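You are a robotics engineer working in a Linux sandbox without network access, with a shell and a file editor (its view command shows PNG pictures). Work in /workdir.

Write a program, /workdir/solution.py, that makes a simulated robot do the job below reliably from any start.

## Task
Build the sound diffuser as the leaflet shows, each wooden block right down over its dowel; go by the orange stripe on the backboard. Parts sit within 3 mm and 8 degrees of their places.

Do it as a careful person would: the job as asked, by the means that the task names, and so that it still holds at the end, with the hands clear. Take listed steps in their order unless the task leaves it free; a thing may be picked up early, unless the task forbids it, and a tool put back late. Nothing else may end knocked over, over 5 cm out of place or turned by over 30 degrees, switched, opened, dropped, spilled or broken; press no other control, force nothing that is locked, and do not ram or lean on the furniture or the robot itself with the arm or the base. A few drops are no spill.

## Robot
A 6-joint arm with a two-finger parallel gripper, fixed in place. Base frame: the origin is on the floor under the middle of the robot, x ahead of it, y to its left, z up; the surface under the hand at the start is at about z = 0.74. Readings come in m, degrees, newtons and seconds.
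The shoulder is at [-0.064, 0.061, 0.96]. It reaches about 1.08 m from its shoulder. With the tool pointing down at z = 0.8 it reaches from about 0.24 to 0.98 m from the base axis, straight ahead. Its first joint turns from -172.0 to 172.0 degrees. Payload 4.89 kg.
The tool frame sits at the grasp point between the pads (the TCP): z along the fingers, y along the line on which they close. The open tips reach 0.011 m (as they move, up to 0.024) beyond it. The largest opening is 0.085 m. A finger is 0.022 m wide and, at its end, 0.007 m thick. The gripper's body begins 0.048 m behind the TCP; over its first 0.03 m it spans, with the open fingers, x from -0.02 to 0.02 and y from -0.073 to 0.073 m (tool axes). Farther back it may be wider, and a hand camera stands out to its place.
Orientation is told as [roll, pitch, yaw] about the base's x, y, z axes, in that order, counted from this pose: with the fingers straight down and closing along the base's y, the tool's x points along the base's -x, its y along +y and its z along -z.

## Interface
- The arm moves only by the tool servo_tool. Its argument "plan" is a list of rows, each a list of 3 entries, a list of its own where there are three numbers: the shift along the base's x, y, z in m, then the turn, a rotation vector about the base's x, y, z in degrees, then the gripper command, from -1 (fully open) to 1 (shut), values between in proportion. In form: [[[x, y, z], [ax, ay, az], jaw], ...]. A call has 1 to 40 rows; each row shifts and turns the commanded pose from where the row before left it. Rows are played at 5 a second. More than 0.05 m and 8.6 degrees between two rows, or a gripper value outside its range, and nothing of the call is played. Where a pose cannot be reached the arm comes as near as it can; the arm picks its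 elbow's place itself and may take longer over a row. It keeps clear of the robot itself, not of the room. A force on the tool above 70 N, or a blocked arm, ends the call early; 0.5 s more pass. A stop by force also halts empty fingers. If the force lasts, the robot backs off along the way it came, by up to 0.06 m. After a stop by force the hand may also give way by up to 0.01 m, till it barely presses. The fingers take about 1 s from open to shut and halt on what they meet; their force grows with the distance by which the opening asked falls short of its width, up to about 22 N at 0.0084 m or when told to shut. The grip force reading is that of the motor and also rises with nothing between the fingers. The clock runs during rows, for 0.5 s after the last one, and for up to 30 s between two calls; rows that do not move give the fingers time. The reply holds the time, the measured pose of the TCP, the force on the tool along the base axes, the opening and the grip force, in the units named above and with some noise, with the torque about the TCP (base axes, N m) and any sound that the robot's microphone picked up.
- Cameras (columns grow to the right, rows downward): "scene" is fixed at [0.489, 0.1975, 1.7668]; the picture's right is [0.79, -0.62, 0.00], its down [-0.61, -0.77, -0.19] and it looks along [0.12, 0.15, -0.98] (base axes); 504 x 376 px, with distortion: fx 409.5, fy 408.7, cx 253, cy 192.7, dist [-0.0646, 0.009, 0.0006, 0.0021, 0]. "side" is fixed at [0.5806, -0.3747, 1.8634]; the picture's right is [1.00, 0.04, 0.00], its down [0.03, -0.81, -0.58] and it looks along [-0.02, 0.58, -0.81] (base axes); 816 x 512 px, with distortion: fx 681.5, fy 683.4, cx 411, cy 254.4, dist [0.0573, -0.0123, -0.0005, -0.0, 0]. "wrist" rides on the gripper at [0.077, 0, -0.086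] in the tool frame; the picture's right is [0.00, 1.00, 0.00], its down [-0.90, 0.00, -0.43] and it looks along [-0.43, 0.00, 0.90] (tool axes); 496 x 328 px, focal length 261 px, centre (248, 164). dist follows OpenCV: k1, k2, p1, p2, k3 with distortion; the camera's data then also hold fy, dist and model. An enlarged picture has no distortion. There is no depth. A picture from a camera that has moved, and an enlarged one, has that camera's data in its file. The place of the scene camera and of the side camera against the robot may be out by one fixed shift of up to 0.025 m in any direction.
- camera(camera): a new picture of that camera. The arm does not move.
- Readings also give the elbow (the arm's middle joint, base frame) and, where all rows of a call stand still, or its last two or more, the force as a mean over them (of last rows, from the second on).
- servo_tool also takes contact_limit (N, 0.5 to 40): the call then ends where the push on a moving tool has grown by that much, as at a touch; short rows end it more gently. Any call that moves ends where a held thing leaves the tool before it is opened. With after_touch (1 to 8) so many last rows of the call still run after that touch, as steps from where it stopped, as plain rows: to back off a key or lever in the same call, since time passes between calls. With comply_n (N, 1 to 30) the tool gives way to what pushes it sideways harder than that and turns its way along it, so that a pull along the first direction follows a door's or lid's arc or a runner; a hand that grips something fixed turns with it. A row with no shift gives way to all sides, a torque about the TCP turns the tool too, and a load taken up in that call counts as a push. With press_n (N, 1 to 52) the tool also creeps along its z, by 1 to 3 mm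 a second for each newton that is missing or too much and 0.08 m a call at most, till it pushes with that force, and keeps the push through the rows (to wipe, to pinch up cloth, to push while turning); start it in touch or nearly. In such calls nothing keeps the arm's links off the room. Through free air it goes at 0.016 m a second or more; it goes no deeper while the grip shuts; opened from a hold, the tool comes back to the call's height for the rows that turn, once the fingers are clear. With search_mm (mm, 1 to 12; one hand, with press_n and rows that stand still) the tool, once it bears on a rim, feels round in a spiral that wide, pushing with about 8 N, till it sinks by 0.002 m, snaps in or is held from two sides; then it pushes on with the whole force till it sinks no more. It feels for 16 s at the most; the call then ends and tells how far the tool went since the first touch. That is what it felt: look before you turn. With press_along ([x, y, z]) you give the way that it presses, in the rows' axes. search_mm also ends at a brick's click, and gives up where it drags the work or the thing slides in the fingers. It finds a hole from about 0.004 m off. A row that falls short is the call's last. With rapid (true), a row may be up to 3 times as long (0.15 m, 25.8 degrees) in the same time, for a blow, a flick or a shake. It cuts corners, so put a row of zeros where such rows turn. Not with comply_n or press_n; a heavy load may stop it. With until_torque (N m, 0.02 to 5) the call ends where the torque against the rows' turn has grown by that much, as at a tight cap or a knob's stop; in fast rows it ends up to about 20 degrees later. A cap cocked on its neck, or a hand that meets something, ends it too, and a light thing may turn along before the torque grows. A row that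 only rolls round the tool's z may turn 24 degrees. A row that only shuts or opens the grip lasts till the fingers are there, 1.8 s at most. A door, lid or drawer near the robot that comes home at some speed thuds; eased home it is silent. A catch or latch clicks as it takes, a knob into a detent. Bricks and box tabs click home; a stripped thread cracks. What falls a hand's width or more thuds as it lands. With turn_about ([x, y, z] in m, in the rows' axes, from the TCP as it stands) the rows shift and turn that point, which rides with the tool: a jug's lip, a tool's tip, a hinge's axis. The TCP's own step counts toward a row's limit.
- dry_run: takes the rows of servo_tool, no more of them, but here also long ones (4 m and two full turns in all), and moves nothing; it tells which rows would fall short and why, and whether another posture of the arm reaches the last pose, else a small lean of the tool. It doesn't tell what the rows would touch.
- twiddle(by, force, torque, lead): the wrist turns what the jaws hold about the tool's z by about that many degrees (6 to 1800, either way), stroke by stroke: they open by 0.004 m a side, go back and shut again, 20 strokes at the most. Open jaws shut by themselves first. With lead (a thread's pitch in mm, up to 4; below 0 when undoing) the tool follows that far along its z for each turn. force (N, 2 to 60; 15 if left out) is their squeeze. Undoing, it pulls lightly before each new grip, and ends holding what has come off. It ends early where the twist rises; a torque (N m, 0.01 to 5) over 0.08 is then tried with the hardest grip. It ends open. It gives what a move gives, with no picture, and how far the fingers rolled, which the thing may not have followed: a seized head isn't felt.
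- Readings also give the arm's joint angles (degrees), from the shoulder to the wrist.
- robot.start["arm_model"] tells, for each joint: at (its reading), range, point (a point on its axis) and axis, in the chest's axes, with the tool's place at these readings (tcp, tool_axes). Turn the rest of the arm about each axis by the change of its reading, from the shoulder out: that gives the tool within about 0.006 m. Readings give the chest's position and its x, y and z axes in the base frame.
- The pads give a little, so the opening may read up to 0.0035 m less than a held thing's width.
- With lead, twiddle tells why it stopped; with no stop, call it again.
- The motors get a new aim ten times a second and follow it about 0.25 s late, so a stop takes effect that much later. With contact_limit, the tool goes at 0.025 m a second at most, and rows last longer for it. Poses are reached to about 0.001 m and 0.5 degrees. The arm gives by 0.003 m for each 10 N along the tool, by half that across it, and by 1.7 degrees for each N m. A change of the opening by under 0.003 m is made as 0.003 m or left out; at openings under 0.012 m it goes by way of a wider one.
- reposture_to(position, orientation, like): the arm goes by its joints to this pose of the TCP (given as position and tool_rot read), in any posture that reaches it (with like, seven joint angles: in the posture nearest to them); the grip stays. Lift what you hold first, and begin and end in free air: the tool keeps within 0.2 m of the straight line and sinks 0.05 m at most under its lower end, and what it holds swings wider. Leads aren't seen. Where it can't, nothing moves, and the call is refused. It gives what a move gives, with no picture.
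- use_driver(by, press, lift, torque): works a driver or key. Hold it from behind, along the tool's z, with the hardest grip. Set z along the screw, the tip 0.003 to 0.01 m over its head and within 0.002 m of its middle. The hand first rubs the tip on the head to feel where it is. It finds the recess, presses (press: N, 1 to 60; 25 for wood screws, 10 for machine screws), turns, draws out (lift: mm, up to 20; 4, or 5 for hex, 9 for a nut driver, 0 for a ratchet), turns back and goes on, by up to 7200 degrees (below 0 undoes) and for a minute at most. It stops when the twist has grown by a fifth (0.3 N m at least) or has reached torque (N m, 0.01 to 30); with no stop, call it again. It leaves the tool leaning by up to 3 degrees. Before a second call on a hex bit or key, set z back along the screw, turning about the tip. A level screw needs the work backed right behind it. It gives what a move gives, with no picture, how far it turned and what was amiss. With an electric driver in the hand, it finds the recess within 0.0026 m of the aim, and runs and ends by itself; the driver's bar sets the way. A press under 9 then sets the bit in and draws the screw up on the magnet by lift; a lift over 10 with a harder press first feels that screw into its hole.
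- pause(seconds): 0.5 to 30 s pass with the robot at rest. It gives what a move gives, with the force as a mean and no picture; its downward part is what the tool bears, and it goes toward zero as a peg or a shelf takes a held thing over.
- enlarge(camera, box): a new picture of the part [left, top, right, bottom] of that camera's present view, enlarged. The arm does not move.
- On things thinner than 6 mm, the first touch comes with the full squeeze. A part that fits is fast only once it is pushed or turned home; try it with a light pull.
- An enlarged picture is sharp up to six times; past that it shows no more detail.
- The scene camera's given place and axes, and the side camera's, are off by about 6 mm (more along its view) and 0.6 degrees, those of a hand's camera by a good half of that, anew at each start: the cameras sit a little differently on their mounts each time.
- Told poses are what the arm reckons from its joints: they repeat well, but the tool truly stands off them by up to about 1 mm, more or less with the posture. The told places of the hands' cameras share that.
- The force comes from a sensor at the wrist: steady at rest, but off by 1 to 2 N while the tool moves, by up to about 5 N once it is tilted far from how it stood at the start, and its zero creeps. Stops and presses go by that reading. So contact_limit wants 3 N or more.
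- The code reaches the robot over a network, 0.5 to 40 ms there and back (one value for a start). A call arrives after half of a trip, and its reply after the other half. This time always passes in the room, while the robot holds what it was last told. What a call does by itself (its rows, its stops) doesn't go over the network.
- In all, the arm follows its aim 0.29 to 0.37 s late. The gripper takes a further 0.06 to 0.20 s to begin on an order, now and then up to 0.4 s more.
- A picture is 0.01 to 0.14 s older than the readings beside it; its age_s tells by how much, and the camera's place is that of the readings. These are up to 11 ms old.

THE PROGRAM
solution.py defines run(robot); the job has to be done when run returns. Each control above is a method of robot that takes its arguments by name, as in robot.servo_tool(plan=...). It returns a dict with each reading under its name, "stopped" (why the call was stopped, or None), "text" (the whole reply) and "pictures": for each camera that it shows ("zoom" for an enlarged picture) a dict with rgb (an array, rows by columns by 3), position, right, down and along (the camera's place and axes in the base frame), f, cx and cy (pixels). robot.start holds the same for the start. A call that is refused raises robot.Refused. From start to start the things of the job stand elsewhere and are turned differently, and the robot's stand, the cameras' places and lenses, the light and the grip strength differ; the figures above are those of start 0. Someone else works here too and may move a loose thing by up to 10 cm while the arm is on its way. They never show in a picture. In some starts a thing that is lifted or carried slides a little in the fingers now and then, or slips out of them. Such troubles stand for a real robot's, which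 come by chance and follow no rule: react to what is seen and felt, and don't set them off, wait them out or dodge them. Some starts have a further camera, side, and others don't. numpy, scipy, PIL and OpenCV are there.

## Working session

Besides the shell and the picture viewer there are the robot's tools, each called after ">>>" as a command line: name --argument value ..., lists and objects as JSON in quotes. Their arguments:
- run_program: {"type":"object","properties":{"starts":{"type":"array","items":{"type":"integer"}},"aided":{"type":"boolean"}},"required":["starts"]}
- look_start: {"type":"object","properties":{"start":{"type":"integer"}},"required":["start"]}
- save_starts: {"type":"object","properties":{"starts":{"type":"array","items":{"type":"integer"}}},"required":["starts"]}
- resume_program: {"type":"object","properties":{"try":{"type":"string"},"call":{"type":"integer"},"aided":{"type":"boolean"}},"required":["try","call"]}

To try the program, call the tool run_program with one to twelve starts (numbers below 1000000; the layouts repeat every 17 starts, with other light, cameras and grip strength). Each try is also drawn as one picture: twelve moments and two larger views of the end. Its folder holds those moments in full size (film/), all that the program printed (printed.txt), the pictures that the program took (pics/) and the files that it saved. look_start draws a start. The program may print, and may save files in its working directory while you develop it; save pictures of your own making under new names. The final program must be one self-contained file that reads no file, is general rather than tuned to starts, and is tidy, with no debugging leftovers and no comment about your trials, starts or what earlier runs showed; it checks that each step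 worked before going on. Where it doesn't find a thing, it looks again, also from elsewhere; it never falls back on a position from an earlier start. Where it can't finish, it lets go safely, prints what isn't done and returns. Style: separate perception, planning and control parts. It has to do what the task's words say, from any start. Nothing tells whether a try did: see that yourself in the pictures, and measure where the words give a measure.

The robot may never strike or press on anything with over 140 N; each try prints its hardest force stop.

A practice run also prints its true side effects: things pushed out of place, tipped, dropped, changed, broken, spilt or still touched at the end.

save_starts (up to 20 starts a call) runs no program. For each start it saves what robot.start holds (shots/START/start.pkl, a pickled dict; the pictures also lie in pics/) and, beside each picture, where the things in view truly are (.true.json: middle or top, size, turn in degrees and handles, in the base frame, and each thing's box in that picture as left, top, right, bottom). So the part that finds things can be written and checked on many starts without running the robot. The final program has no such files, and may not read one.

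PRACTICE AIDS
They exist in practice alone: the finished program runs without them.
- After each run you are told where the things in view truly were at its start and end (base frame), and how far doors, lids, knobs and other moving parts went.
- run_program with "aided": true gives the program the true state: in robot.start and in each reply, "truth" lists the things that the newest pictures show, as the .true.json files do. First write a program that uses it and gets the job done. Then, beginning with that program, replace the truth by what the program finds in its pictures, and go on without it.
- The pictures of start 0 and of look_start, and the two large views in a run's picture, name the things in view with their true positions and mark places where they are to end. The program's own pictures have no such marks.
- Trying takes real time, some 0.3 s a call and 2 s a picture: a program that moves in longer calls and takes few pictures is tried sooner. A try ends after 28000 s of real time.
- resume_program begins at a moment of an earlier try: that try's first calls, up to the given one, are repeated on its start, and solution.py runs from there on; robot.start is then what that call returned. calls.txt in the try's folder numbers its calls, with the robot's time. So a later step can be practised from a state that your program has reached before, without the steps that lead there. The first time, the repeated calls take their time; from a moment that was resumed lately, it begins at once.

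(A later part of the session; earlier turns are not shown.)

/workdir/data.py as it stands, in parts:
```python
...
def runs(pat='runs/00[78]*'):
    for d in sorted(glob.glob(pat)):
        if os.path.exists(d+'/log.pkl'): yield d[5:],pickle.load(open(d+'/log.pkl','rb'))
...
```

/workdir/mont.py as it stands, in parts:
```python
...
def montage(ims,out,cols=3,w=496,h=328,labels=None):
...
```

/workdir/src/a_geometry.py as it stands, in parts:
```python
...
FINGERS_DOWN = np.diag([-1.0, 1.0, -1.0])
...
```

```bash
cd /workdir && cat src/b_vision.py
```

```text
# ======================================================================================
# Perception: pictures, models and fitting
# ======================================================================================

# Hue (degrees) and saturation in the plane of log(R/G), log(B/G):
# hue, its tolerance, then the saturation's ramp up and ramp down.
COLOURS = {
    "cream": (-67.0, 10.0, (0.10, 0.20, 0.50, 0.75)),
    "orange": (-51.0, 9.0, (0.45, 0.62, 2.50, 3.00)),
    "teal": (181.0, 18.0, (0.10, 0.22, 2.50, 3.00)),
    "brown": (-33.0, 15.0, (0.08, 0.17, 0.80, 1.10)),
    "wood": (-61.0, 12.0, (0.15, 0.25, 0.80, 1.10)),
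    "grey": (0.0, 1e6, (-1.0, -0.5, 0.11, 0.18)),
}
LOG_FLOOR = 6.0


def blurred(image, sigma):
    return cv2.GaussianBlur(image, (0, 0), sigma)


def lookup(image, pixels):
    """The image's values at continuous pixel coordinates of any shape (..., 2)."""
    flat = (pixels.reshape(-1, 2) - 0.5).astype(np.float32)
    width = 1024
    padded = np.zeros((len(flat) + width - len(flat) % width, 2), np.float32)
    padded[:len(flat)] = flat
    values = cv2.remap(image, padded.reshape(-1, width, 2), None, cv2.INTER_LINEAR,
                       borderMode=cv2.BORDER_REPLICATE)
    return values.reshape(len(padded), -1)[:len(flat)].reshape(pixels.shape[:-1] + image.shape[2:])


def log_chroma(rgb):
    logs = np.log(rgb + LOG_FLOOR)
    return np.stack([logs[..., 0] - logs[..., 1], logs[..., 2] - logs[..., 1]], -1)


def colour_likeness(chroma, name):
    hue, tolerance, ramp = COLOURS[name]
    off = wrap(np.degrees(np.arctan2(chroma[..., 1], chroma[..., 0])) - hue) / tolerance
    strength = np.interp(np.linalg.norm(chroma, axis=-1), ramp, [0, 1, 1, 0])
    return (strength / (1 + off ** 4)).astype(np.float32)


class Picture:
    """One camera picture with its geometry, and maps that are worked out on demand."""

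    def __init__(self, shot, hand=(), cast=(0.0, 0.0)):
        self.rgb = np.asarray(shot["rgb"], np.float32)
        self.size = np.array(self.rgb.shape[1::-1])
        axes = Rotation.from_matrix(np.array([shot["right"], shot["down"], shot["along"]]).T)
        self.pose = make_pose(shot["position"], axes.as_matrix())
        self.focal = np.array([shot["f"], shot.get("fy", shot["f"])], float)
        self.centre = np.array([shot["cx"], shot["cy"]], float)
        self.radial = list(shot["dist"][:2]) if "dist" in shot else None
        self.hand = list(hand)
        self.cast = np.array(cast, np.float32)
        self._maps = {}

    @property
    def position(self):
        return self.pose[:3, 3]

    def project(self, points):
        """Pixels and depths of points."""
        local = (points - self.position) @ self.pose[:3, :3]
        flat = local[..., :2] / np.maximum(local[..., 2:], 1e-3)
        if self.radial:
            r2 = np.minimum((flat ** 2).sum(-1, keepdims=True), 1.5)
            flat = flat * (1 + self.radial[0] * r2 + self.radial[1] * r2 ** 2)
        return flat * self.focal + self.centre, local[..., 2]

    def rays(self, pixels):
        """Rays of unit depth through pixels, leaving out the lens's distortion."""
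        flat = (np.asarray(pixels, float) - self.centre) / self.focal
        return np.concatenate([flat, np.ones_like(flat[..., :1])], -1) @ self.pose[:3, :3].T

    def contains(self, pixels, margin=3.0):
        return ((pixels > margin) & (pixels < self.size - margin)).all(-1)

    def scale_at(self, point):
        """Pixels per metre."""
        return self.focal[0] / max(float(self.project(point)[1]), 0.05)

    def shows(self, points, screens=()):
        """Which points lie in the picture and behind neither the hand nor a screen."""
        pixels, depth = self.project(points)
        seen = self.contains(pixels) & (depth > 0.03)
        for box in self.hand + list(screens):
            seen &= box.entry(self.position, points - self.position) > 0.995
        return seen

    def depth_map(self, screens):
        """Depth of the hand and the screens, at half the picture's resolution."""
        depth = np.full(self.size[::-1] // 2, 9.0, np.float32)
        for box in self.hand + list(screens):
            pixels, depths = self.project(box.corners())
            low = np.clip(pixels.min(0) // 2, 0, self.size // 2).astype(int)
            high = np.clip(pixels.max(0) // 2 + 1, 0, self.size // 2).astype(int)
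            if depths.max() > 0.01 and (high > low).all():
                grid = np.stack(np.meshgrid(*map(np.arange, low, high)), -1) * 2 + 1.0
                part = depth[low[1]:high[1], low[0]:high[0]]
                np.minimum(part, box.entry(self.position, self.rays(grid)), out=part)
        return depth

    def set_cast(self, cast):
        self.cast = np.array(cast, np.float32)
        self._maps = {key: value for key, value in self._maps.items()
                      if key != "chroma" and key not in COLOURS}

    def _cached(self, key, make):
        if key not in self._maps:
            self._maps[key] = make()
        return self._maps[key]

    def chroma(self):
        return self._cached("chroma", lambda: log_chroma(blurred(self.rgb, 1.0)) - self.cast)

    def brightness(self):
        return self._cached("brightness",
                            lambda: np.log(blurred(self.rgb, 0.8).mean(2) + LOG_FLOOR))

    def colour(self, name):
        return self._cached(name, lambda: colour_likeness(self.chroma(), name))

    def _thin_edges(self):
        logs = np.log(blurred(self.rgb, 1.1) + 2 * LOG_FLOOR)
        dx, dy = cv2.Sobel(logs, -1, 1, 0) / 8, cv2.Sobel(logs, -1, 0, 1) / 8
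        xx, yy, xy = (dx * dx).mean(2), (dy * dy).mean(2), (dx * dy).mean(2)
        double = np.arctan2(2 * xy, xx - yy)
        slope = np.sqrt(np.hypot(xx - yy, 2 * xy))
        across = np.stack([np.cos(double / 2), np.sin(double / 2)], -1)
        grid = np.stack(np.meshgrid(*map(np.arange, self.size)), -1) + 0.5
        ridge = (slope >= lookup(slope, grid + across * 0.8)) & (slope > lookup(slope, grid - across * 0.8))
        weight = ridge * slope ** 2 / (slope ** 2 + 0.012 ** 2)
        return np.stack([weight * np.cos(double), weight * np.sin(double)], -1).astype(np.float32)

    def edges(self, sigma):
        """Edge directions as doubled angles, spread so that a clear straight edge gives 1."""
        sigma = 2 ** (round(2 * np.log2(max(sigma, 1.0))) / 2)
        thin = self._cached("thin", self._thin_edges)
        return self._cached(sigma, lambda: blurred(thin, sigma) * np.float32(sigma * 2.5))


@dataclass
class Model:
    """Points on a thing's edges and coloured patches, in its own frame."""
    points: np.ndarray
    tangents: np.ndarray
    sides: np.ndarray  # two normals a point; it shows where one of them faces the camera
    weights: np.ndarray
    patches: np.ndarray
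    normals: np.ndarray
    colours: np.ndarray
    bodies: list  # boxes that may hide parts of the thing itself

    def __add__(self, other):
        arrays = [np.concatenate([a, b]) for a, b in
                  zip(list(vars(self).values())[:-1], list(vars(other).values())[:-1])]
        return Model(*arrays, self.bodies + other.bodies)


def box_model(box, colour, spacing, top_only=False, weight=1.0):
    edges, patches, axes = [], [], np.eye(3)
    for along, (i, j) in ((0, (1, 2)), (1, (0, 2)), (2, (0, 1))):
        count = max(2, int(round(2 * box.half[along] / spacing)))
        for a, b in itertools.product((-1, 1), repeat=2):
            if top_only and (j != 2 or b < 0):
                continue
            for t in (np.arange(count) + 0.5) / count * 1.8 - 0.9:
                place = (axes[along] * t + axes[i] * a + axes[j] * b) * box.half
                edges.append((place, axes[along], (axes[i] * a, axes[j] * b)))
        for side in (-1, 1):
            if top_only and (along != 2 or side < 0):
                continue
            for a, b in itertools.product((-0.55, 0.55), repeat=2):
                place = (axes[along] * side + axes[i] * a + axes[j] * b) * box.half
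                patches.append((place, axes[along] * side))
    points, tangents, sides = map(np.array, zip(*edges))
    places, normals = map(np.array, zip(*patches))
    turned = box.pose[:3, :3].T
    return Model(carry(box.pose, points), tangents @ turned, sides @ turned,
                 np.full(len(points), weight), carry(box.pose, places), normals @ turned,
                 np.array([colour] * len(places)), [])


def block_model(kind, spacing):
    return box_model(Box(make_pose(), block_half(kind)), kind, spacing)


def dowel_model(cell):
    """The rim's far half, which stands out against the dark backboard."""
    outward = np.array([level_direction(a) for a in range(0, 360, 36)])
    top = cell_place(cell) + UP * DOWEL_HEIGHT
    facing = unit(0.12 * UP - outward)
    return Model(top + outward * DOWEL_RADIUS - UP * DOWEL_CHAMFER, np.cross(UP, outward),
                 np.stack([facing, facing], 1), np.full(len(outward), 0.5),
                 top[None], UP[None], np.array(["wood"]), [])


def board_model(seated, spacing, dowel_rims=True):
    slab = box_model(Box.between(SLAB_LOW, SLAB_HIGH), "grey", spacing, top_only=True)
    slab.patches = np.array([[x, y, 0] for x in (-0.086, 0.086) for y in (-0.04, 0.06)])
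    stripe = box_model(Box.between(STRIPE_LOW, STRIPE_HIGH), "orange", spacing, top_only=True)
    model = slab + stripe
    for cell in CELLS:
        if cell in seated:
            box = Box(seat_pose(cell, seated[cell]), block_half(seated[cell]))
            part = box_model(box, seated[cell], spacing, top_only=True, weight=0.4)
            part.bodies = [box.grown(-0.0005)]
        else:
            part = dowel_model(cell)
            part.weights *= dowel_rims
        model = model + part
    return model


class Matcher:
    """Rates many poses of one model against some pictures at once."""

    def __init__(self, model, pictures, screens=()):
        self.model = model
        self.views = [(picture, picture.depth_map(screens)) for picture in pictures]
        self.screens = list(screens)

    @staticmethod
    def _open_to_view(picture, depth_map, pixels, depth):
        cells = np.clip(pixels // 2, 0, picture.size // 2 - 1).astype(np.intp)
        return picture.contains(pixels) & (depth < depth_map[cells[..., 1], cells[..., 0]] + 0.002)

    def rate(self, poses, tolerance):
        """For each pose: how well the edges fit, how well the colours, and how much shows."""
        model = self.model
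        axes = poses[:, :3, :3].transpose(0, 2, 1).astype(np.float32)
        places = poses[:, None, :3, 3].astype(np.float32)
        points, patches = model.points @ axes + places, model.patches @ axes + places
        ahead = points + 0.001 * (model.tangents @ axes)
        middle = np.median(places[:, 0], axis=0)
        sums = np.zeros((5, len(poses)))
        for picture, depth_map in self.views:
            eye = np.einsum("nij,nj->ni", axes, picture.position - places[:, 0])
            reach = np.linalg.norm(eye, axis=1, keepdims=True)
            a, b = [(eye @ model.sides[:, k].T - (model.sides[:, k] * model.points).sum(1)) / reach
                    for k in (0, 1)]
            pixels, depth = picture.project(points)
            step = picture.project(ahead)[0] - pixels
            length = np.linalg.norm(step, axis=-1) + 1e-9
            scale = picture.scale_at(middle)
            weight = (np.maximum(a, b) > 0.05) * model.weights * length / (0.001 * scale)
            whole = weight.sum(1) + 1e-9
            weight = weight * self._open_to_view(picture, depth_map, pixels, depth)
            field_ = lookup(picture.edges(tolerance * scale), pixels)
            x, y = step[..., 0] / length, step[..., 1] / length
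            fit = np.clip(field_[..., 0] * (y * y - x * x) - field_[..., 1] * 2 * x * y, 0, 1)
            sums[0] += (weight * fit).sum(1) / whole
            sums[1] += weight.sum(1) / whole

            pixels, depth = picture.project(patches)
            facing = (eye @ model.normals.T - (model.normals * model.patches).sum(1)) / reach
            weight = np.maximum(facing - 0.1, 0) * self._open_to_view(picture, depth_map, pixels, depth)
            for name in set(model.colours):
                mine = model.colours == name
                sums[2] += (weight[:, mine] * lookup(picture.colour(name), pixels[:, mine])).sum(1)
            sums[3] += weight.sum(1)
        return sums[0] / (sums[1] + 0.05), sums[2] / (sums[3] + 0.05), sums[1]

    def merit(self, poses, tolerance):
        edges, colour, shown = self.rate(poses, tolerance)
        enough = np.minimum(1.0, shown / (0.35 * min(len(self.views), 3)))
        return edges * (0.15 + 0.85 * colour) * enough

    def search(self, poses, shake, tolerances, rng, count=700, keep=50):
        """Anneals a population; shake holds the spreads of shift and turn per tolerance."""
        for tolerance in tolerances:
            merits = np.concatenate([self.merit(part, tolerance) for part in
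                                     np.array_split(poses, 1 + len(poses) // 1500)])
            best = poses[np.argsort(-merits)[:keep]]
            poses = best[np.arange(count) % len(best)].copy()
            noise = rng.normal(size=(count, 6)) * shake * tolerance * rng.uniform(0.3, 1.2, (count, 1))
            noise[:len(best)] = 0
            poses[:, :3, 3] += noise[:, :3]
            poses[:, :3, :3] = turn(noise[:, 3:]) @ poses[:, :3, :3]
        return best


def measure_edges(picture, model, pose, screens, window):
    """Finds the model's edges within a window: model points, image normals, pixels, weights."""
    points = carry(pose, model.points)
    view = unit(carry(inverse(pose), picture.position) - model.points)
    facing = np.einsum("nki,ni->nk", model.sides, view)
    hiding = list(screens) + [body.moved(pose) for body in model.bodies]
    use = (facing.max(1) > 0.08) & (np.abs(facing).min(1) > 0.04) & (model.weights > 0)
    use[use] = picture.shows(points[use], hiding)
    pixels = picture.project(points[use])[0]
    tangent = unit(picture.project(points[use] + 0.001 * model.tangents[use] @ pose[:3, :3].T)[0] - pixels)
    normal = tangent[:, ::-1] * [1, -1]
    scale = picture.scale_at(pose[:3, 3])
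    reach = max(window * scale, 1.5)
    offsets = np.arange(-np.ceil(reach) - 2, np.ceil(reach) + 2.1, 0.5)
    taps = np.linspace(-1, 1, 5) * max(0.001 * scale, 1.0)
    grid = (pixels[:, None, None] + offsets[None, :, None, None] * normal[:, None, None]
            + taps[None, None, :, None] * tangent[:, None, None])
    profile = lookup(picture.rgb, grid).mean(2)
    slope = np.linalg.norm(profile[:, 4:] - profile[:, :-4], axis=2) / np.sqrt(3)
    contrast = slope / (profile[:, 2:-2].mean(2) + 2 * LOG_FLOOR)
    offsets = offsets[2:-2]
    peak = np.zeros_like(slope, bool)
    peak[:, 1:-1] = (slope[:, 1:-1] >= slope[:, :-2]) & (slope[:, 1:-1] > slope[:, 2:])
    strength = peak * contrast / (contrast + 0.06)
    best = np.argmax(strength * np.exp(-0.5 * (offsets / reach) ** 2), axis=1).clip(1, len(offsets) - 2)
    rows = np.arange(len(best))
    before, at, after = slope[rows, best - 1], slope[rows, best], slope[rows, best + 1]
    fine = np.clip(0.25 * (after - before) / np.maximum(2 * at - before - after, 1e-6), -0.25, 0.25)
    found = pixels + (offsets[best] + fine)[:, None] * normal
    return model.points[use], normal, found, strength[rows, best] * model.weights[use]


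def refine(model, pose, pictures, screens=(), windows=(0.003, 0.002, 0.0015, 0.001, 0.001),
           stiffness=(1e-3,) * 6):
    """Draws the pose onto the pictures' edges.

    stiffness holds it to where it began, along and about the base axes, in units of one
    edge point for a millimetre or a degree.
    """
    units = np.array([0.001] * 3 + [1.0] * 3)
    total = np.zeros(6)
    for window in windows:
        found = [(picture, measure_edges(picture, model, pose, screens, window)) for picture in pictures]
        for _ in range(3):
            normal_matrix = np.diag(stiffness) + 0.01 * np.eye(6)
            pull = -np.array(stiffness) * total
            for picture, (own, normal, pixels, weight) in found:
                points = carry(pose, own)
                projected, depth = picture.project(points)
                miss = ((pixels - projected) * normal).sum(1) * depth / picture.focal[0]
                flat = (projected - picture.centre) / picture.focal
                way = np.c_[normal, -(normal * flat).sum(1)] @ picture.pose[:3, :3].T
                rows = np.c_[way, np.radians(np.cross(points - pose[:3, 3], way)) * 1000]
                slack = max(0.35 * window, 0.5 / picture.scale_at(pose[:3, 3]))
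                weight = weight / (1 + (miss / slack) ** 2)
                normal_matrix = normal_matrix + (rows * weight[:, None]).T @ rows
                pull = pull + (rows * weight[:, None]).T @ (miss * 1000)
            step = np.linalg.solve(normal_matrix, pull)
            total += step
            pose = nudged(pose, (step * units)[:3], step[3:])
    return pose
```

```bash
cd /workdir && cat src/c_find.py src/d_leaflet.py
```

```text
# ======================================================================================
# Perception: the backboard and the camera's mount
# ======================================================================================

LEVEL = (1e-3, 1e-3, 1e-3, 1e4, 1e4, 1e-3)
LEVEL_AT_HEIGHT = (1e-3, 1e-3, 1e4, 1e4, 1e4, 1e-3)


def search_board(pictures, seated, guess, spread, swing, rng, height_known=True, screens=()):
    """The best pose within spread and swing of a guess, with its merit."""
    count = int(np.clip((spread / 0.005) ** 2 * swing / 2, 600, 20000))
    poses = np.repeat(guess[None], count, 0)
    poses[1:, :2, 3] += rng.uniform(-spread, spread, (count - 1, 2))
    poses[1:, :3, :3] = turn(rng.uniform(-swing, swing, (count - 1, 1)) * UP) @ guess[:3, :3]
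    shake = np.array([1, 1, 0 if height_known else 1, 0, 0, 600.0])
    matcher = Matcher(board_model(seated, 0.03, dowel_rims=False), pictures, screens)
    best = matcher.search(poses, shake, (0.005, 0.004, 0.003, 0.002, 0.001), rng, 400, 30)[0]
    return track_board(pictures, seated, best, height_known, screens)


def track_board(pictures, seated, guess, height_known=True, screens=()):
    """The pose close to a guess, with its merit."""
    fine = min(picture.scale_at(guess[:3, 3]) for picture in pictures) > 900
    model = board_model(seated, 0.008, dowel_rims=fine)
    pose = refine(model, guess, pictures, screens, stiffness=LEVEL_AT_HEIGHT if height_known else LEVEL)
    edges, colour, shown = Matcher(model, pictures, screens).rate(pose[None], 0.0008)
    return pose, float(edges[0] * (0.3 + 0.7 * colour[0]) * min(1.0, shown[0] / 0.08))


def level_grid(centre, half, step):
    """Points of a level square grid, rows along y."""
    ticks = np.arange(-half, half, step)
    x, y = np.meshgrid(ticks, ticks)
    return np.stack([x, y, np.zeros_like(x)], -1) + centre


def peaks(image, count, radius, floor):
    """Row and column of the highest spots of a map that lie a radius apart."""
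    image, found = image.astype(np.float32), []
    while len(found) < count and image.max() > floor:
        row, column = np.unravel_index(np.argmax(image), image.shape)
        found.append((row, column))
        cv2.circle(image, (int(column), int(row)), int(radius), floor, -1)
    return found


def spot_board(picture, rng):
    """Looks for the bare backboard anywhere in a picture, starting from dark grey patches."""
    height = TABLE_Z + MAT_THICKNESS - SLAB_LOW[2]
    ray = picture.rays(picture.size / 2)
    grid = level_grid(picture.position + ray * (height - picture.position[2]) / ray[2], 0.7, 0.004)
    pixels = picture.project(grid)[0]
    light = np.clip(lookup(picture.brightness(), pixels), 3.6, None)
    dark = cv2.blur(light, (75, 75)) - cv2.blur(light, (43, 43))
    chroma = lookup(picture.chroma(), pixels) + picture.cast
    grey = (np.linalg.norm(chroma, axis=2) < 0.25) & picture.contains(pixels)
    best = (None, 0.0)
    for row, column in peaks(dark * cv2.blur(np.float32(grey), (43, 43)), 8, 18, 0.01):
        patch = chroma[max(row - 15, 0):row + 15, max(column - 15, 0):column + 15]
        picture.set_cast(np.median(patch, axis=(0, 1)))
        found = search_board([picture], {}, make_pose(grid[row, column]), 0.025, 180, rng, False)
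        if found[1] > best[1] and abs(found[0][2, 3] - height) < 0.06:
            best = found
        if best[1] > 0.55:
            break
    return best


def fit_mount(pictures, poses):
    """The wrist camera's true place against its told one, and the backboard's pose.

    Each picture comes with the backboard's pose as that picture alone has it.
    """
    model = board_model({}, 0.008)
    found = []
    for picture, pose in zip(pictures, poses):
        pose = refine(model, pose, [picture], windows=(0.0015, 0.001, 0.001))
        found.append((picture, *measure_edges(picture, model, pose, (), 0.001)))

    def unpack(values):
        return (make_pose(values[:3] * 0.001, turn(values[3:6])),
                nudged(poses[0], values[6:9] * 0.001, UP * values[9]))

    def misses(values):
        mount, board = unpack(values)
        parts = [values[:3] / 5, values[3:6] / 0.5]
        for picture, own, normal, pixels, weight in found:
            points = carry(picture.pose @ inverse(mount) @ inverse(picture.pose) @ board, own)
            parts.append(((picture.project(points)[0] - pixels) * normal).sum(1) * np.sqrt(weight))
        return np.concatenate(parts)

    result = least_squares(misses, np.zeros(10), loss="soft_l1", f_scale=0.7)
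    return (*unpack(result.x), float(np.median(np.abs(result.fun))))


def colour_cast(pictures, board):
    """The camera's cast, from the grey mat round the backboard."""
    ring = np.array([[x, y, SLAB_LOW[2]] for x in np.linspace(-0.115, 0.115, 12) for y in (-0.115, 0.11)])
    points = carry(board, np.concatenate([ring, ring[:, [1, 0, 2]]]))
    chroma = np.concatenate([
        lookup(picture.chroma(), picture.project(points[picture.shows(points)])[0]) + picture.cast
        for picture in pictures])
    return np.median(chroma[np.linalg.norm(chroma, axis=1) < 0.22], axis=0)


# ======================================================================================
# Perception: the leaflet
# ======================================================================================

# Printed colours against the paper: log(R/G), log(B/G) and log brightness.
INKS = {"cream": (0.10, -0.27, -0.25), "orange": (0.48, -0.62, -0.60),
        "teal": (-0.55, -0.02, -0.70), "brown": (0.33, -0.20, -1.15)}
PLAN_CORNERS = np.array([[SLAB_LOW[0], SLAB_LOW[1]], [SLAB_LOW[0], SLAB_HIGH[1]],
                         [SLAB_HIGH[0], SLAB_HIGH[1]], [SLAB_HIGH[0], SLAB_LOW[1]]], np.float32)


@dataclass
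class Reading:
    """The leaflet's view from above, as one picture shows it."""
    plan: dict
    doubt: float
    pose: np.ndarray  # of the printed backboard


def dark_quadrangles(picture):
    """Outlines of dark four-sided patches, clockwise as seen."""
    grey = blurred(picture.rgb.max(2), 0.7)
    for level in np.percentile(grey, 97) * np.array([0.3, 0.38, 0.46, 0.55, 0.65]):
        for width in (1, 3):
            mask = cv2.morphologyEx(np.uint8(grey < level), cv2.MORPH_OPEN, np.ones((width, width)))
            for contour in cv2.findContours(mask, cv2.RETR_LIST, cv2.CHAIN_APPROX_SIMPLE)[0]:
                hull = cv2.convexHull(contour, clockwise=False)
                area = cv2.contourArea(hull)
                corners = cv2.approxPolyDP(hull, 0.025 * cv2.arcLength(hull, True), True)
                if area > 1500 and len(corners) == 4 and cv2.contourArea(corners) > 0.9 * area:
                    yield corners[:, 0].astype(np.float32) + 0.5


def decode_plan(picture, corners):
    """The plan within corners that begin at the stripe's left end, with how doubtful it is."""
    homography = cv2.getPerspectiveTransform(PLAN_CORNERS, corners)

    def colours(points):
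        points = np.array(points, np.float32)
        pixels = cv2.perspectiveTransform(points.reshape(-1, 1, 2), homography).reshape(points.shape)
        rgb = lookup(picture.rgb, pixels)
        return np.concatenate([log_chroma(rgb), np.log(rgb[..., 1:2] + LOG_FLOOR)], -1)

    paper = np.median(colours([(x, y) for x in (-0.104, 0.104) for y in (-0.06, 0, 0.06)]), axis=0)
    spots = np.array(list(itertools.product((-0.009, 0, 0.009), repeat=2)))
    cells = colours([cell_place(cell)[:2] + spots for cell in CELLS]) - paper
    stripe = colours([[(x, y) for y in (-0.094, -0.092, -0.09)] for x in (-0.06, -0.02, 0.02, 0.06)])
    redness = ((stripe - paper)[..., 0] - (stripe - paper)[..., 1]).max(1).min()
    inks = np.array([INKS[kind] for kind in KINDS])
    misses = np.linalg.norm((cells[:, :, None] - inks) * [1, 1, 0.4], axis=3)
    misses = np.percentile(misses, 75, axis=1)
    ranked = np.sort(misses, axis=1)
    plan = {cell: KINDS[k] for cell, k in zip(CELLS, misses.argmin(1))}
    sound = redness > 0.45 and len(set(plan.values())) > 2
    return plan, float((ranked[:, 0] / ranked[:, 1]).max()) if sound else np.inf


def read_leaflet(picture):
    """The least doubtful reading of the view from above, or None."""
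    found = [(*decode_plan(picture, corners), corners) for outline in dark_quadrangles(picture)
             for corners in (np.roll(outline, k, axis=0) for k in range(4))]
    plan, doubt, corners = min(found, key=lambda item: item[1], default=(None, np.inf, None))
    if doubt > 0.7:
        return None
    printed = np.c_[PLAN_CORNERS * PLAN_SCALE, np.zeros(4)]
    flat = np.ascontiguousarray((corners - picture.centre) / picture.focal)
    _, rotations, places, _ = cv2.solvePnPGeneric(printed, flat, np.eye(3), None, flags=cv2.SOLVEPNP_IPPE)
    poses = [picture.pose @ make_pose(place.ravel(), cv2.Rodrigues(rotation)[0])
             for rotation, place in zip(rotations, places)]
    return Reading(plan, doubt, min(poses, key=lambda pose: abs(pose[2, 0]) - 0.3 * pose[2, 1]))
```

```bash
cd /workdir && cat t_util.py data.py mont.py t2.py base.py
```

```text
from lib import *
from data import *
from mont import montage
np.set_printoptions(precision=2,suppress=True,linewidth=200)
def true_board(b): 
    R=turn([0,0,b['yaw']]); return make_pose(np.array([*b['centre'][:2],0.769])+R@[0,0.004,0],R)
def kind_of(t): return KINDS[int(round(t['size'][2]/0.025))-1]
def mkpic(l,mount=np.eye(4),cast=(0,0)):
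    tool=make_pose(l['p'],l['R'])
    p=Picture(l['pic'],[b.grown(0.001).moved(tool) for b in finger_boxes(l['width'])] if l['cam']=='wrist' else [],cast)
    if l['cam']=='wrist': p.pose=p.pose@mount
    return p
def draw(p,boxes,scale=1,col=(0,255,0),im=None):
    if im is None: im=cv2.resize(np.clip(p.rgb,0,255).astype(np.uint8),None,fx=scale,fy=scale,interpolation=cv2.INTER_CUBIC)
    for b in boxes:
        u,d=p.project(b.corners()); u=u*scale-0.5
        if d.min()<0.01: continue
        eye=carry(inverse(b.pose),p.position)
        for i in range(8):
            for j in range(i):
                df=CORNERS[i]!=CORNERS[j]
                if df.sum()==1 and ((eye*CORNERS[i]>b.half)&~df).any():
                    cv2.line(im,tuple(int(v) for v in np.clip(u[i]*16,-1e6,1e6)),tuple(int(v) for v in np.clip(u[j]*16,-1e6,1e6)),col,1,cv2.LINE_AA,4)
    return im
import glob,pickle,os,numpy as np
def runs(pat='runs/00[78]*'):
    for d in sorted(glob.glob(pat)):
        if os.path.exists(d+'/log.pkl'): yield d[5:],pickle.load(open(d+'/log.pkl','rb'))
def truth(L):
    T={}
    for l in L:
        for t in l['truth'] or []: T[tuple(t['centre'])]=t
    T=list(T.values())
    return [t for t in T if 'board' in t['name']][0],[t for t in T if 'block' in t['name']]
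import sys,pickle,numpy as np
from PIL import Image,ImageDraw
def montage(ims,out,cols=3,w=496,h=328,labels=None):
    rows=(len(ims)+cols-1)//cols
    M=Image.new('RGB',(cols*w,rows*h))
    for k,a in enumerate(ims):
        im=Image.fromarray(np.ascontiguousarray(a)) if isinstance(a,np.ndarray) else a.convert('RGB')
        s=min(w/im.width,h/im.height); im=im.resize((int(im.width*s),int(im.height*s)),Image.LANCZOS)
        ImageDraw.Draw(im).text((4,4),str(labels[k] if labels else k),fill=(255,255,0))
        M.paste(im,((k%cols)*w,(k//cols)*h))
    M.save(out)
if __name__=='__main__':
    L=pickle.load(open(sys.argv[1]+'/log.pkl','rb'))
    idx=[int(x) for x in sys.argv[2].split(',')] if len(sys.argv)>2 else range(len(L))
    montage([L[i]['pic']['rgb'] for i in idx],'v/m.png',cols=int(sys.argv[3]) if len(sys.argv)>3 else 3,labels=list(idx))
from t_util import *
import time
rng=np.random.default_rng(0); CAL={}; res={}
for name,L in runs():
    b,bl=truth(L); B=true_board(b)
    t0=time.time(); s,m=spot_board(mkpic(L[0]),rng); t1=time.time()
    P=[mkpic(l) for l in L if l['tag']=='calib']
    F=[search_board([p],{},s,0.035,8,rng,False) for p in P]
    mount,T,r=fit_mount(P,[f[0] for f in F]); cast=colour_cast(P,T)
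    CAL[name]=(mount,T,cast)
    print(name[9:].ljust(3),'scene',(inverse(B)@s)[:3,3]*1000,round(m,2),round(t1-t0,1),np.array([f[1] for f in F]),'| board',(inverse(B)@T)[:3,3]*1000,turn_vector((inverse(B)@T)[:3,:3])[2].round(2),'mount',mount[:3,3]*1000,turn_vector(mount[:3,:3]),round(r,2),cast)
    model=board_model({},0.008)
    for p in P:
        p.pose=p.pose@mount
        T2=refine(model,T,[p],windows=(0.001,0.001))
        own,n,px,w=measure_edges(p,model,T2,(),0.0015)
        ray=p.rays(px); X=carry(T2,own); Y=p.position+ray*((X[:,2]-p.position[2])/ray[:,2])[:,None]; Y=carry(inverse(T2),Y)
        for o,y in zip(own,Y):
            for k in(0,1):
                for v in(SLAB_LOW,SLAB_HIGH,STRIPE_LOW,STRIPE_HIGH):
                    if abs(o[k]-v[k])<1e-7 and o[2]<0.005: res.setdefault((k,v[k]),[]).append(y[k]*1000)
            if o[2]>0.005:
                c=(np.round(o[:2]/PITCH-.5)+.5)*PITCH; res.setdefault('r',[]).append(np.linalg.norm(y[:2]-c)*1000)
for k,v in res.items(): print(k,np.percentile(v,[15,50,85]))
pickle.dump(CAL,open('cal.pkl','wb'))
for i in range(17):
    s=pickle.load(open(f'shots/{i}/start.pkl','rb'))
    import json; b=json.load(open(f'shots/{i}/pics/000_scene.true.json'))['things'][0]; B=true_board(b)
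    s,m=spot_board(Picture(s['pictures']['scene']),rng); print(i,(inverse(B)@s)[:2,3]*1000,turn_vector((inverse(B)@s)[:3,:3])[2].round(1),round(m,2),end=' | ')
import numpy as np, cv2, pickle
from scipy.spatial.transform import Rotation as Rot
HOME=np.diag([-1.,1.,-1.])
def rot_of(rpy): return Rot.from_euler('xyz',rpy,degrees=True).as_matrix()@HOME
def tool(yaw,pitch=0,roll=0): return Rot.from_euler('ZYX',[yaw,pitch,roll],degrees=True).as_matrix()@HOME
def jaw(w): return float(np.clip(1-2*w/0.085,-1,1))
class Arm:
    def __init__(s,robot):
        s.r=robot; s.j=-1; s.take(robot.start); s.log=[]; s.cp=s.p.copy(); s.cR=s.R.copy(); s.verbose=True
    def take(s,r):
        s.last=r; s.p=np.array(r['position']); s.R=rot_of(r['tool_rot']); return r
    def go(s,p,R=None,step=0.04,settle=2,**k):
        R=s.cR if R is None else R
        d=np.array(p)-s.cp; rv=Rot.from_matrix(R@s.cR.T).as_rotvec(degrees=True)
        n=int(max(1,np.ceil(np.linalg.norm(d)/step),np.ceil(np.linalg.norm(rv)/8)))
        rows=[[(d/n).tolist(),(rv/n).tolist(),s.j]]*n+[[[0,0,0],[0,0,0],s.j]]*settle
        while rows:
            r=s.take(s.r.servo_tool(plan=rows[:40],**k)); rows=rows[40:]
        if r['stopped']:
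            u=d/max(np.linalg.norm(d),1e-9); s.cp=s.cp+u*((s.p-s.cp)@u)
        else: s.cp=np.array(p,float)
        s.cR=R
        if s.verbose or r['stopped']: print('go',np.round(p,4),'err',np.round((s.p-p)*1000,1),np.round(Rot.from_matrix(s.R@R.T).as_rotvec(degrees=True),2),r['contact_force'],r['torque'],r['width'],str(r['stopped'])[:40],'t',r['time'])
        return r
    def exact(s,p,R):
        s.go(p,R)
        for k in range(2):
            s.go(s.cp+(p-s.p),R@s.R.T@s.cR); print('   left',np.round((s.p-p)*1000,1),np.round(Rot.from_matrix(s.R@R.T).as_rotvec(degrees=True),2))
    def grip(s,j,n=2):
        s.j=j; r=s.take(s.r.servo_tool(plan=[[[0,0,0],[0,0,0],j]]*n)); print('grip',j,r['width'],r['grasp_force'],r['contact_force'],r['position'],r['time']); return r
    def pic(s,cam='wrist',box=None,tag=''):
        r=s.r.camera(camera=cam) if box is None else s.r.enlarge(camera=cam,box=[int(v) for v in box])
        p=dict(r['pictures'][cam if box is None else 'zoom'])
        s.log.append(dict(pic=p,cam=cam,box=box,tag=tag,p=s.p,R=s.R,truth=r.get('truth'),width=s.last['width']))
        return p
    def save(s): pickle.dump(s.log,open('log.pkl','wb'))
def project(c,X):
    A=np.array([c['right'],c['down'],c['along']]); q=(np.array(X)-c['position'])@A.T
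    return np.stack([q[...,0]/q[...,2]*c['f']+c['cx'],q[...,1]/q[...,2]*c.get('fy',c['f'])+c['cy']],-1)
def around(c,X,half):
    u=project(c,X); h,w=c['rgb'].shape[:2]; u=np.clip(u,[half*1.5,half],[w-half*1.5,h-half]); return [u[0]-half*1.5,u[1]-half,u[0]+half*1.5,u[1]+half]
```

```bash
cd /workdir && time python3 t2.py 2>&1 | cut -c1-230
```

```text
1   scene [ 2.15 11.45 13.41] 0.46 2.0 [0.84 0.84 0.83 0.65 0.65] | board [-0.49 -0.2  -0.36] -0.1 mount [-0.96  3.92 -2.98] [-0.02  0.05  0.16] 0.21 [ 0.   -0.02]
3   scene [-15.16  -0.97  17.36] 0.51 1.9 [0.85 0.83 0.85 0.84 0.45] | board [ 0.76  0.85 -1.7 ] 0.81 mount [-2.2  -2.19  0.73] [ 0.5   0.01 -0.64] 0.27 [-0.04  0.06]
4   scene [-12.99   0.93   0.97] 0.68 0.3 [0.84 0.8  0.84 0.76 0.79] | board [ 0.09  0.58 -0.32] 0.36 mount [ 0.04 -0.44  1.42] [-0.28  0.05 -0.29] 0.2 [ 0.02 -0.04]
0   scene [-5.39 14.2  14.91] 0.57 0.3 [0.78 0.82 0.84 0.79 0.52] | board [ 0.03  0.26 -0.02] -0.42 mount [ 1.86 -2.42  5.24] [-0.02 -0.17  0.2 ] 0.21 [ 0.02 -0.01]
10  scene [ -2.14 -14.4    9.01] 0.39 1.9 [0.84 0.8  0.84 0.81 0.79] | board [0.47 0.9  0.35] 0.24 mount [1.46 0.86 1.32] [-0.02 -0.13 -0.29] 0.23 [ 0.05 -0.02]
11  scene [ 7.01  4.98 19.31] 0.43 2.0 [0.37 0.23 0.74 0.51 0.32] | board [-0.88 -0.04 -1.6 ] -0.11 mount [ 2.29  0.43 -4.41] [ 0.11 -0.08 -0.04] 0.43 [-0.04  0.04]
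13  scene [ -5.06 -17.99 -12.84] 0.44 1.9 [0.85 0.81 0.84 0.8  0.71] | board [ 0.68  0.43 -0.51] -0.27 mount [-1.06  0.81 -1.88] [ 0.14 -0.15  0.53] 0.17 [0.   0.02]
14  scene [ -2.51 -16.01  15.46] 0.43 1.9 [0.82 0.77 0.85 0.8  0.8 ] | board [-0.44  0.06 -0.61] -0.02 mount [ 1.7  -5.45  4.42] [ 0.39 -0.7   0.21] 0.17 [ 0.05 -0.04]
16  scene [0.37 7.67 7.52] 0.5 1.9 [0.84 0.79 0.84 0.83 0.8 ] | board [ 0.5  -0.11 -0.44] -0.26 mount [-0.67 -1.85  0.51] [ 0.5   0.31 -0.1 ] 0.18 [ 0.   -0.01]
2   scene [-3.14 -7.26  6.26] 0.41 1.9 [0.77 0.83 0.76 0.77 0.62] | board [-0.46  0.53  0.06] -0.12 mount [-1.97 -1.02 -3.82] [-0.23 -0.29  0.31] 0.22 [ 0.03 -0.04]
5   scene [ 10.82 -13.41   8.36] 0.53 1.9 [0.79 0.81 0.77 0.83 0.74] | board [-0.87 -0.08 -0.49] 0.57 mount [ 3.89  1.81 -7.54] [-0.44 -0.05 -0.05] 0.2 [0.01 0.03]
6   scene [-11.02  10.25   2.7 ] 0.62 0.3 [0.8  0.78 0.84 0.77 0.78] | board [ 0.4   0.4  -0.32] -0.03 mount [ 1.08 -2.3  -7.08] [ 0.07 -0.08 -0.44] 0.2 [ 0.03 -0.05]
7   scene [ 8.34 10.54 -1.1 ] 0.58 0.3 [0.78 0.77 0.78 0.8  0.67] | board [0.62 0.03 0.47] 0.02 mount [-3.54  0.7   7.51] [-0.19 -0.16  0.14] 0.24 [0.01 0.01]
(1, -0.1) [-100.17 -100.05  -99.87]
(0, -0.092) [-92.13 -92.02 -91.89]
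(0, 0.092) [91.76 91.97 92.14]
(1, -0.0967) [-96.65 -96.55 -96.45]
(1, -0.087) [-87.16 -87.05 -86.99]
(0, -0.0859) [-85.92 -85.64 -85.38]
(0, 0.0859) [85.22 85.77 86.01]
r [3.86 4.04 4.25]
(1, 0.092) [91.85 91.96 92.05]
0 [-5.36 14.28] 0.0 0.56 | 1 [ 1.93 11.6 ] -0.3 0.44 | 2 [-3.38 -7.3 ] 0.1 0.4 | 3 [-15.21  -0.89] -0.2 0.51 | 4 [-12.98   0.89] 0.3 0.68 | 5 [ 10.78 -13.45] 0.2 0.53 | 6 [-10.99   5.12] 179.8 0.45 | 7 [ 8.45 10.58] 0.4 0.59 | 8 [
real	0m57.289s
user	1m34.815s
sys	0m1.494s
```

View /workdir/start0/pics/000_side.png

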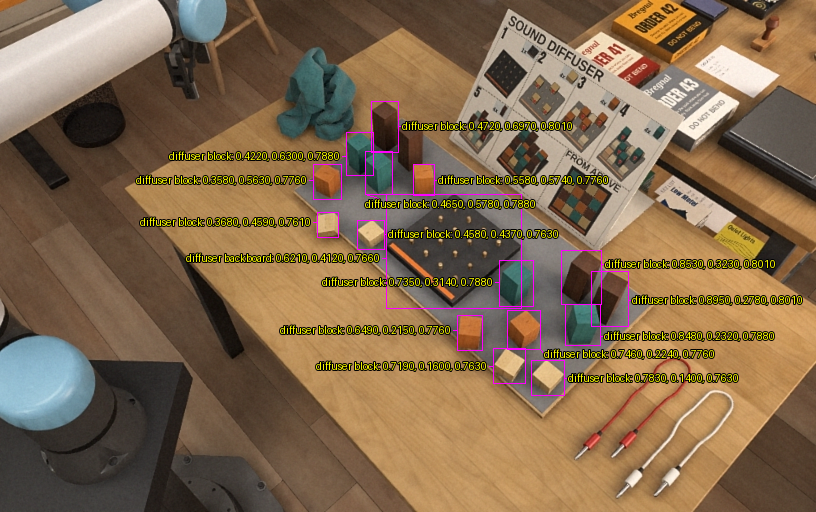

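```bash
cd /workdir && cat > t4.py <<'E'
from t_util import *
ims=[];lab=[]
for name,L in runs('runs/00[78]_start[3]'):
    for l in L:
        if l['tag']=='survey': ims.append(l['pic']['rgb']); lab.append(name); print(l['p'],Rotation.from_matrix(l['R']@FINGERS_DOWN).as_euler('ZYX',degrees=True))
for name,L in runs('runs/008_start11'):
    for l in L:
        if l['tag']=='calib': ims.append(l['pic']['rgb']); lab.append(name)
montage(ims[:9],'v/m.png',cols=3,labels=lab)
E
python3 t4.py
```

```text
[0.44 0.67 1.02] [30.  -6.   2.1]
[0.53 0.57 1.02] [30.  -6.   2.1]
[0.65 0.46 1.02] [30.  -6.   2.1]
[0.76 0.34 1.02] [30.  -6.   2.1]
[0.86 0.25 1.02] [30.  -6.   2.1]
```

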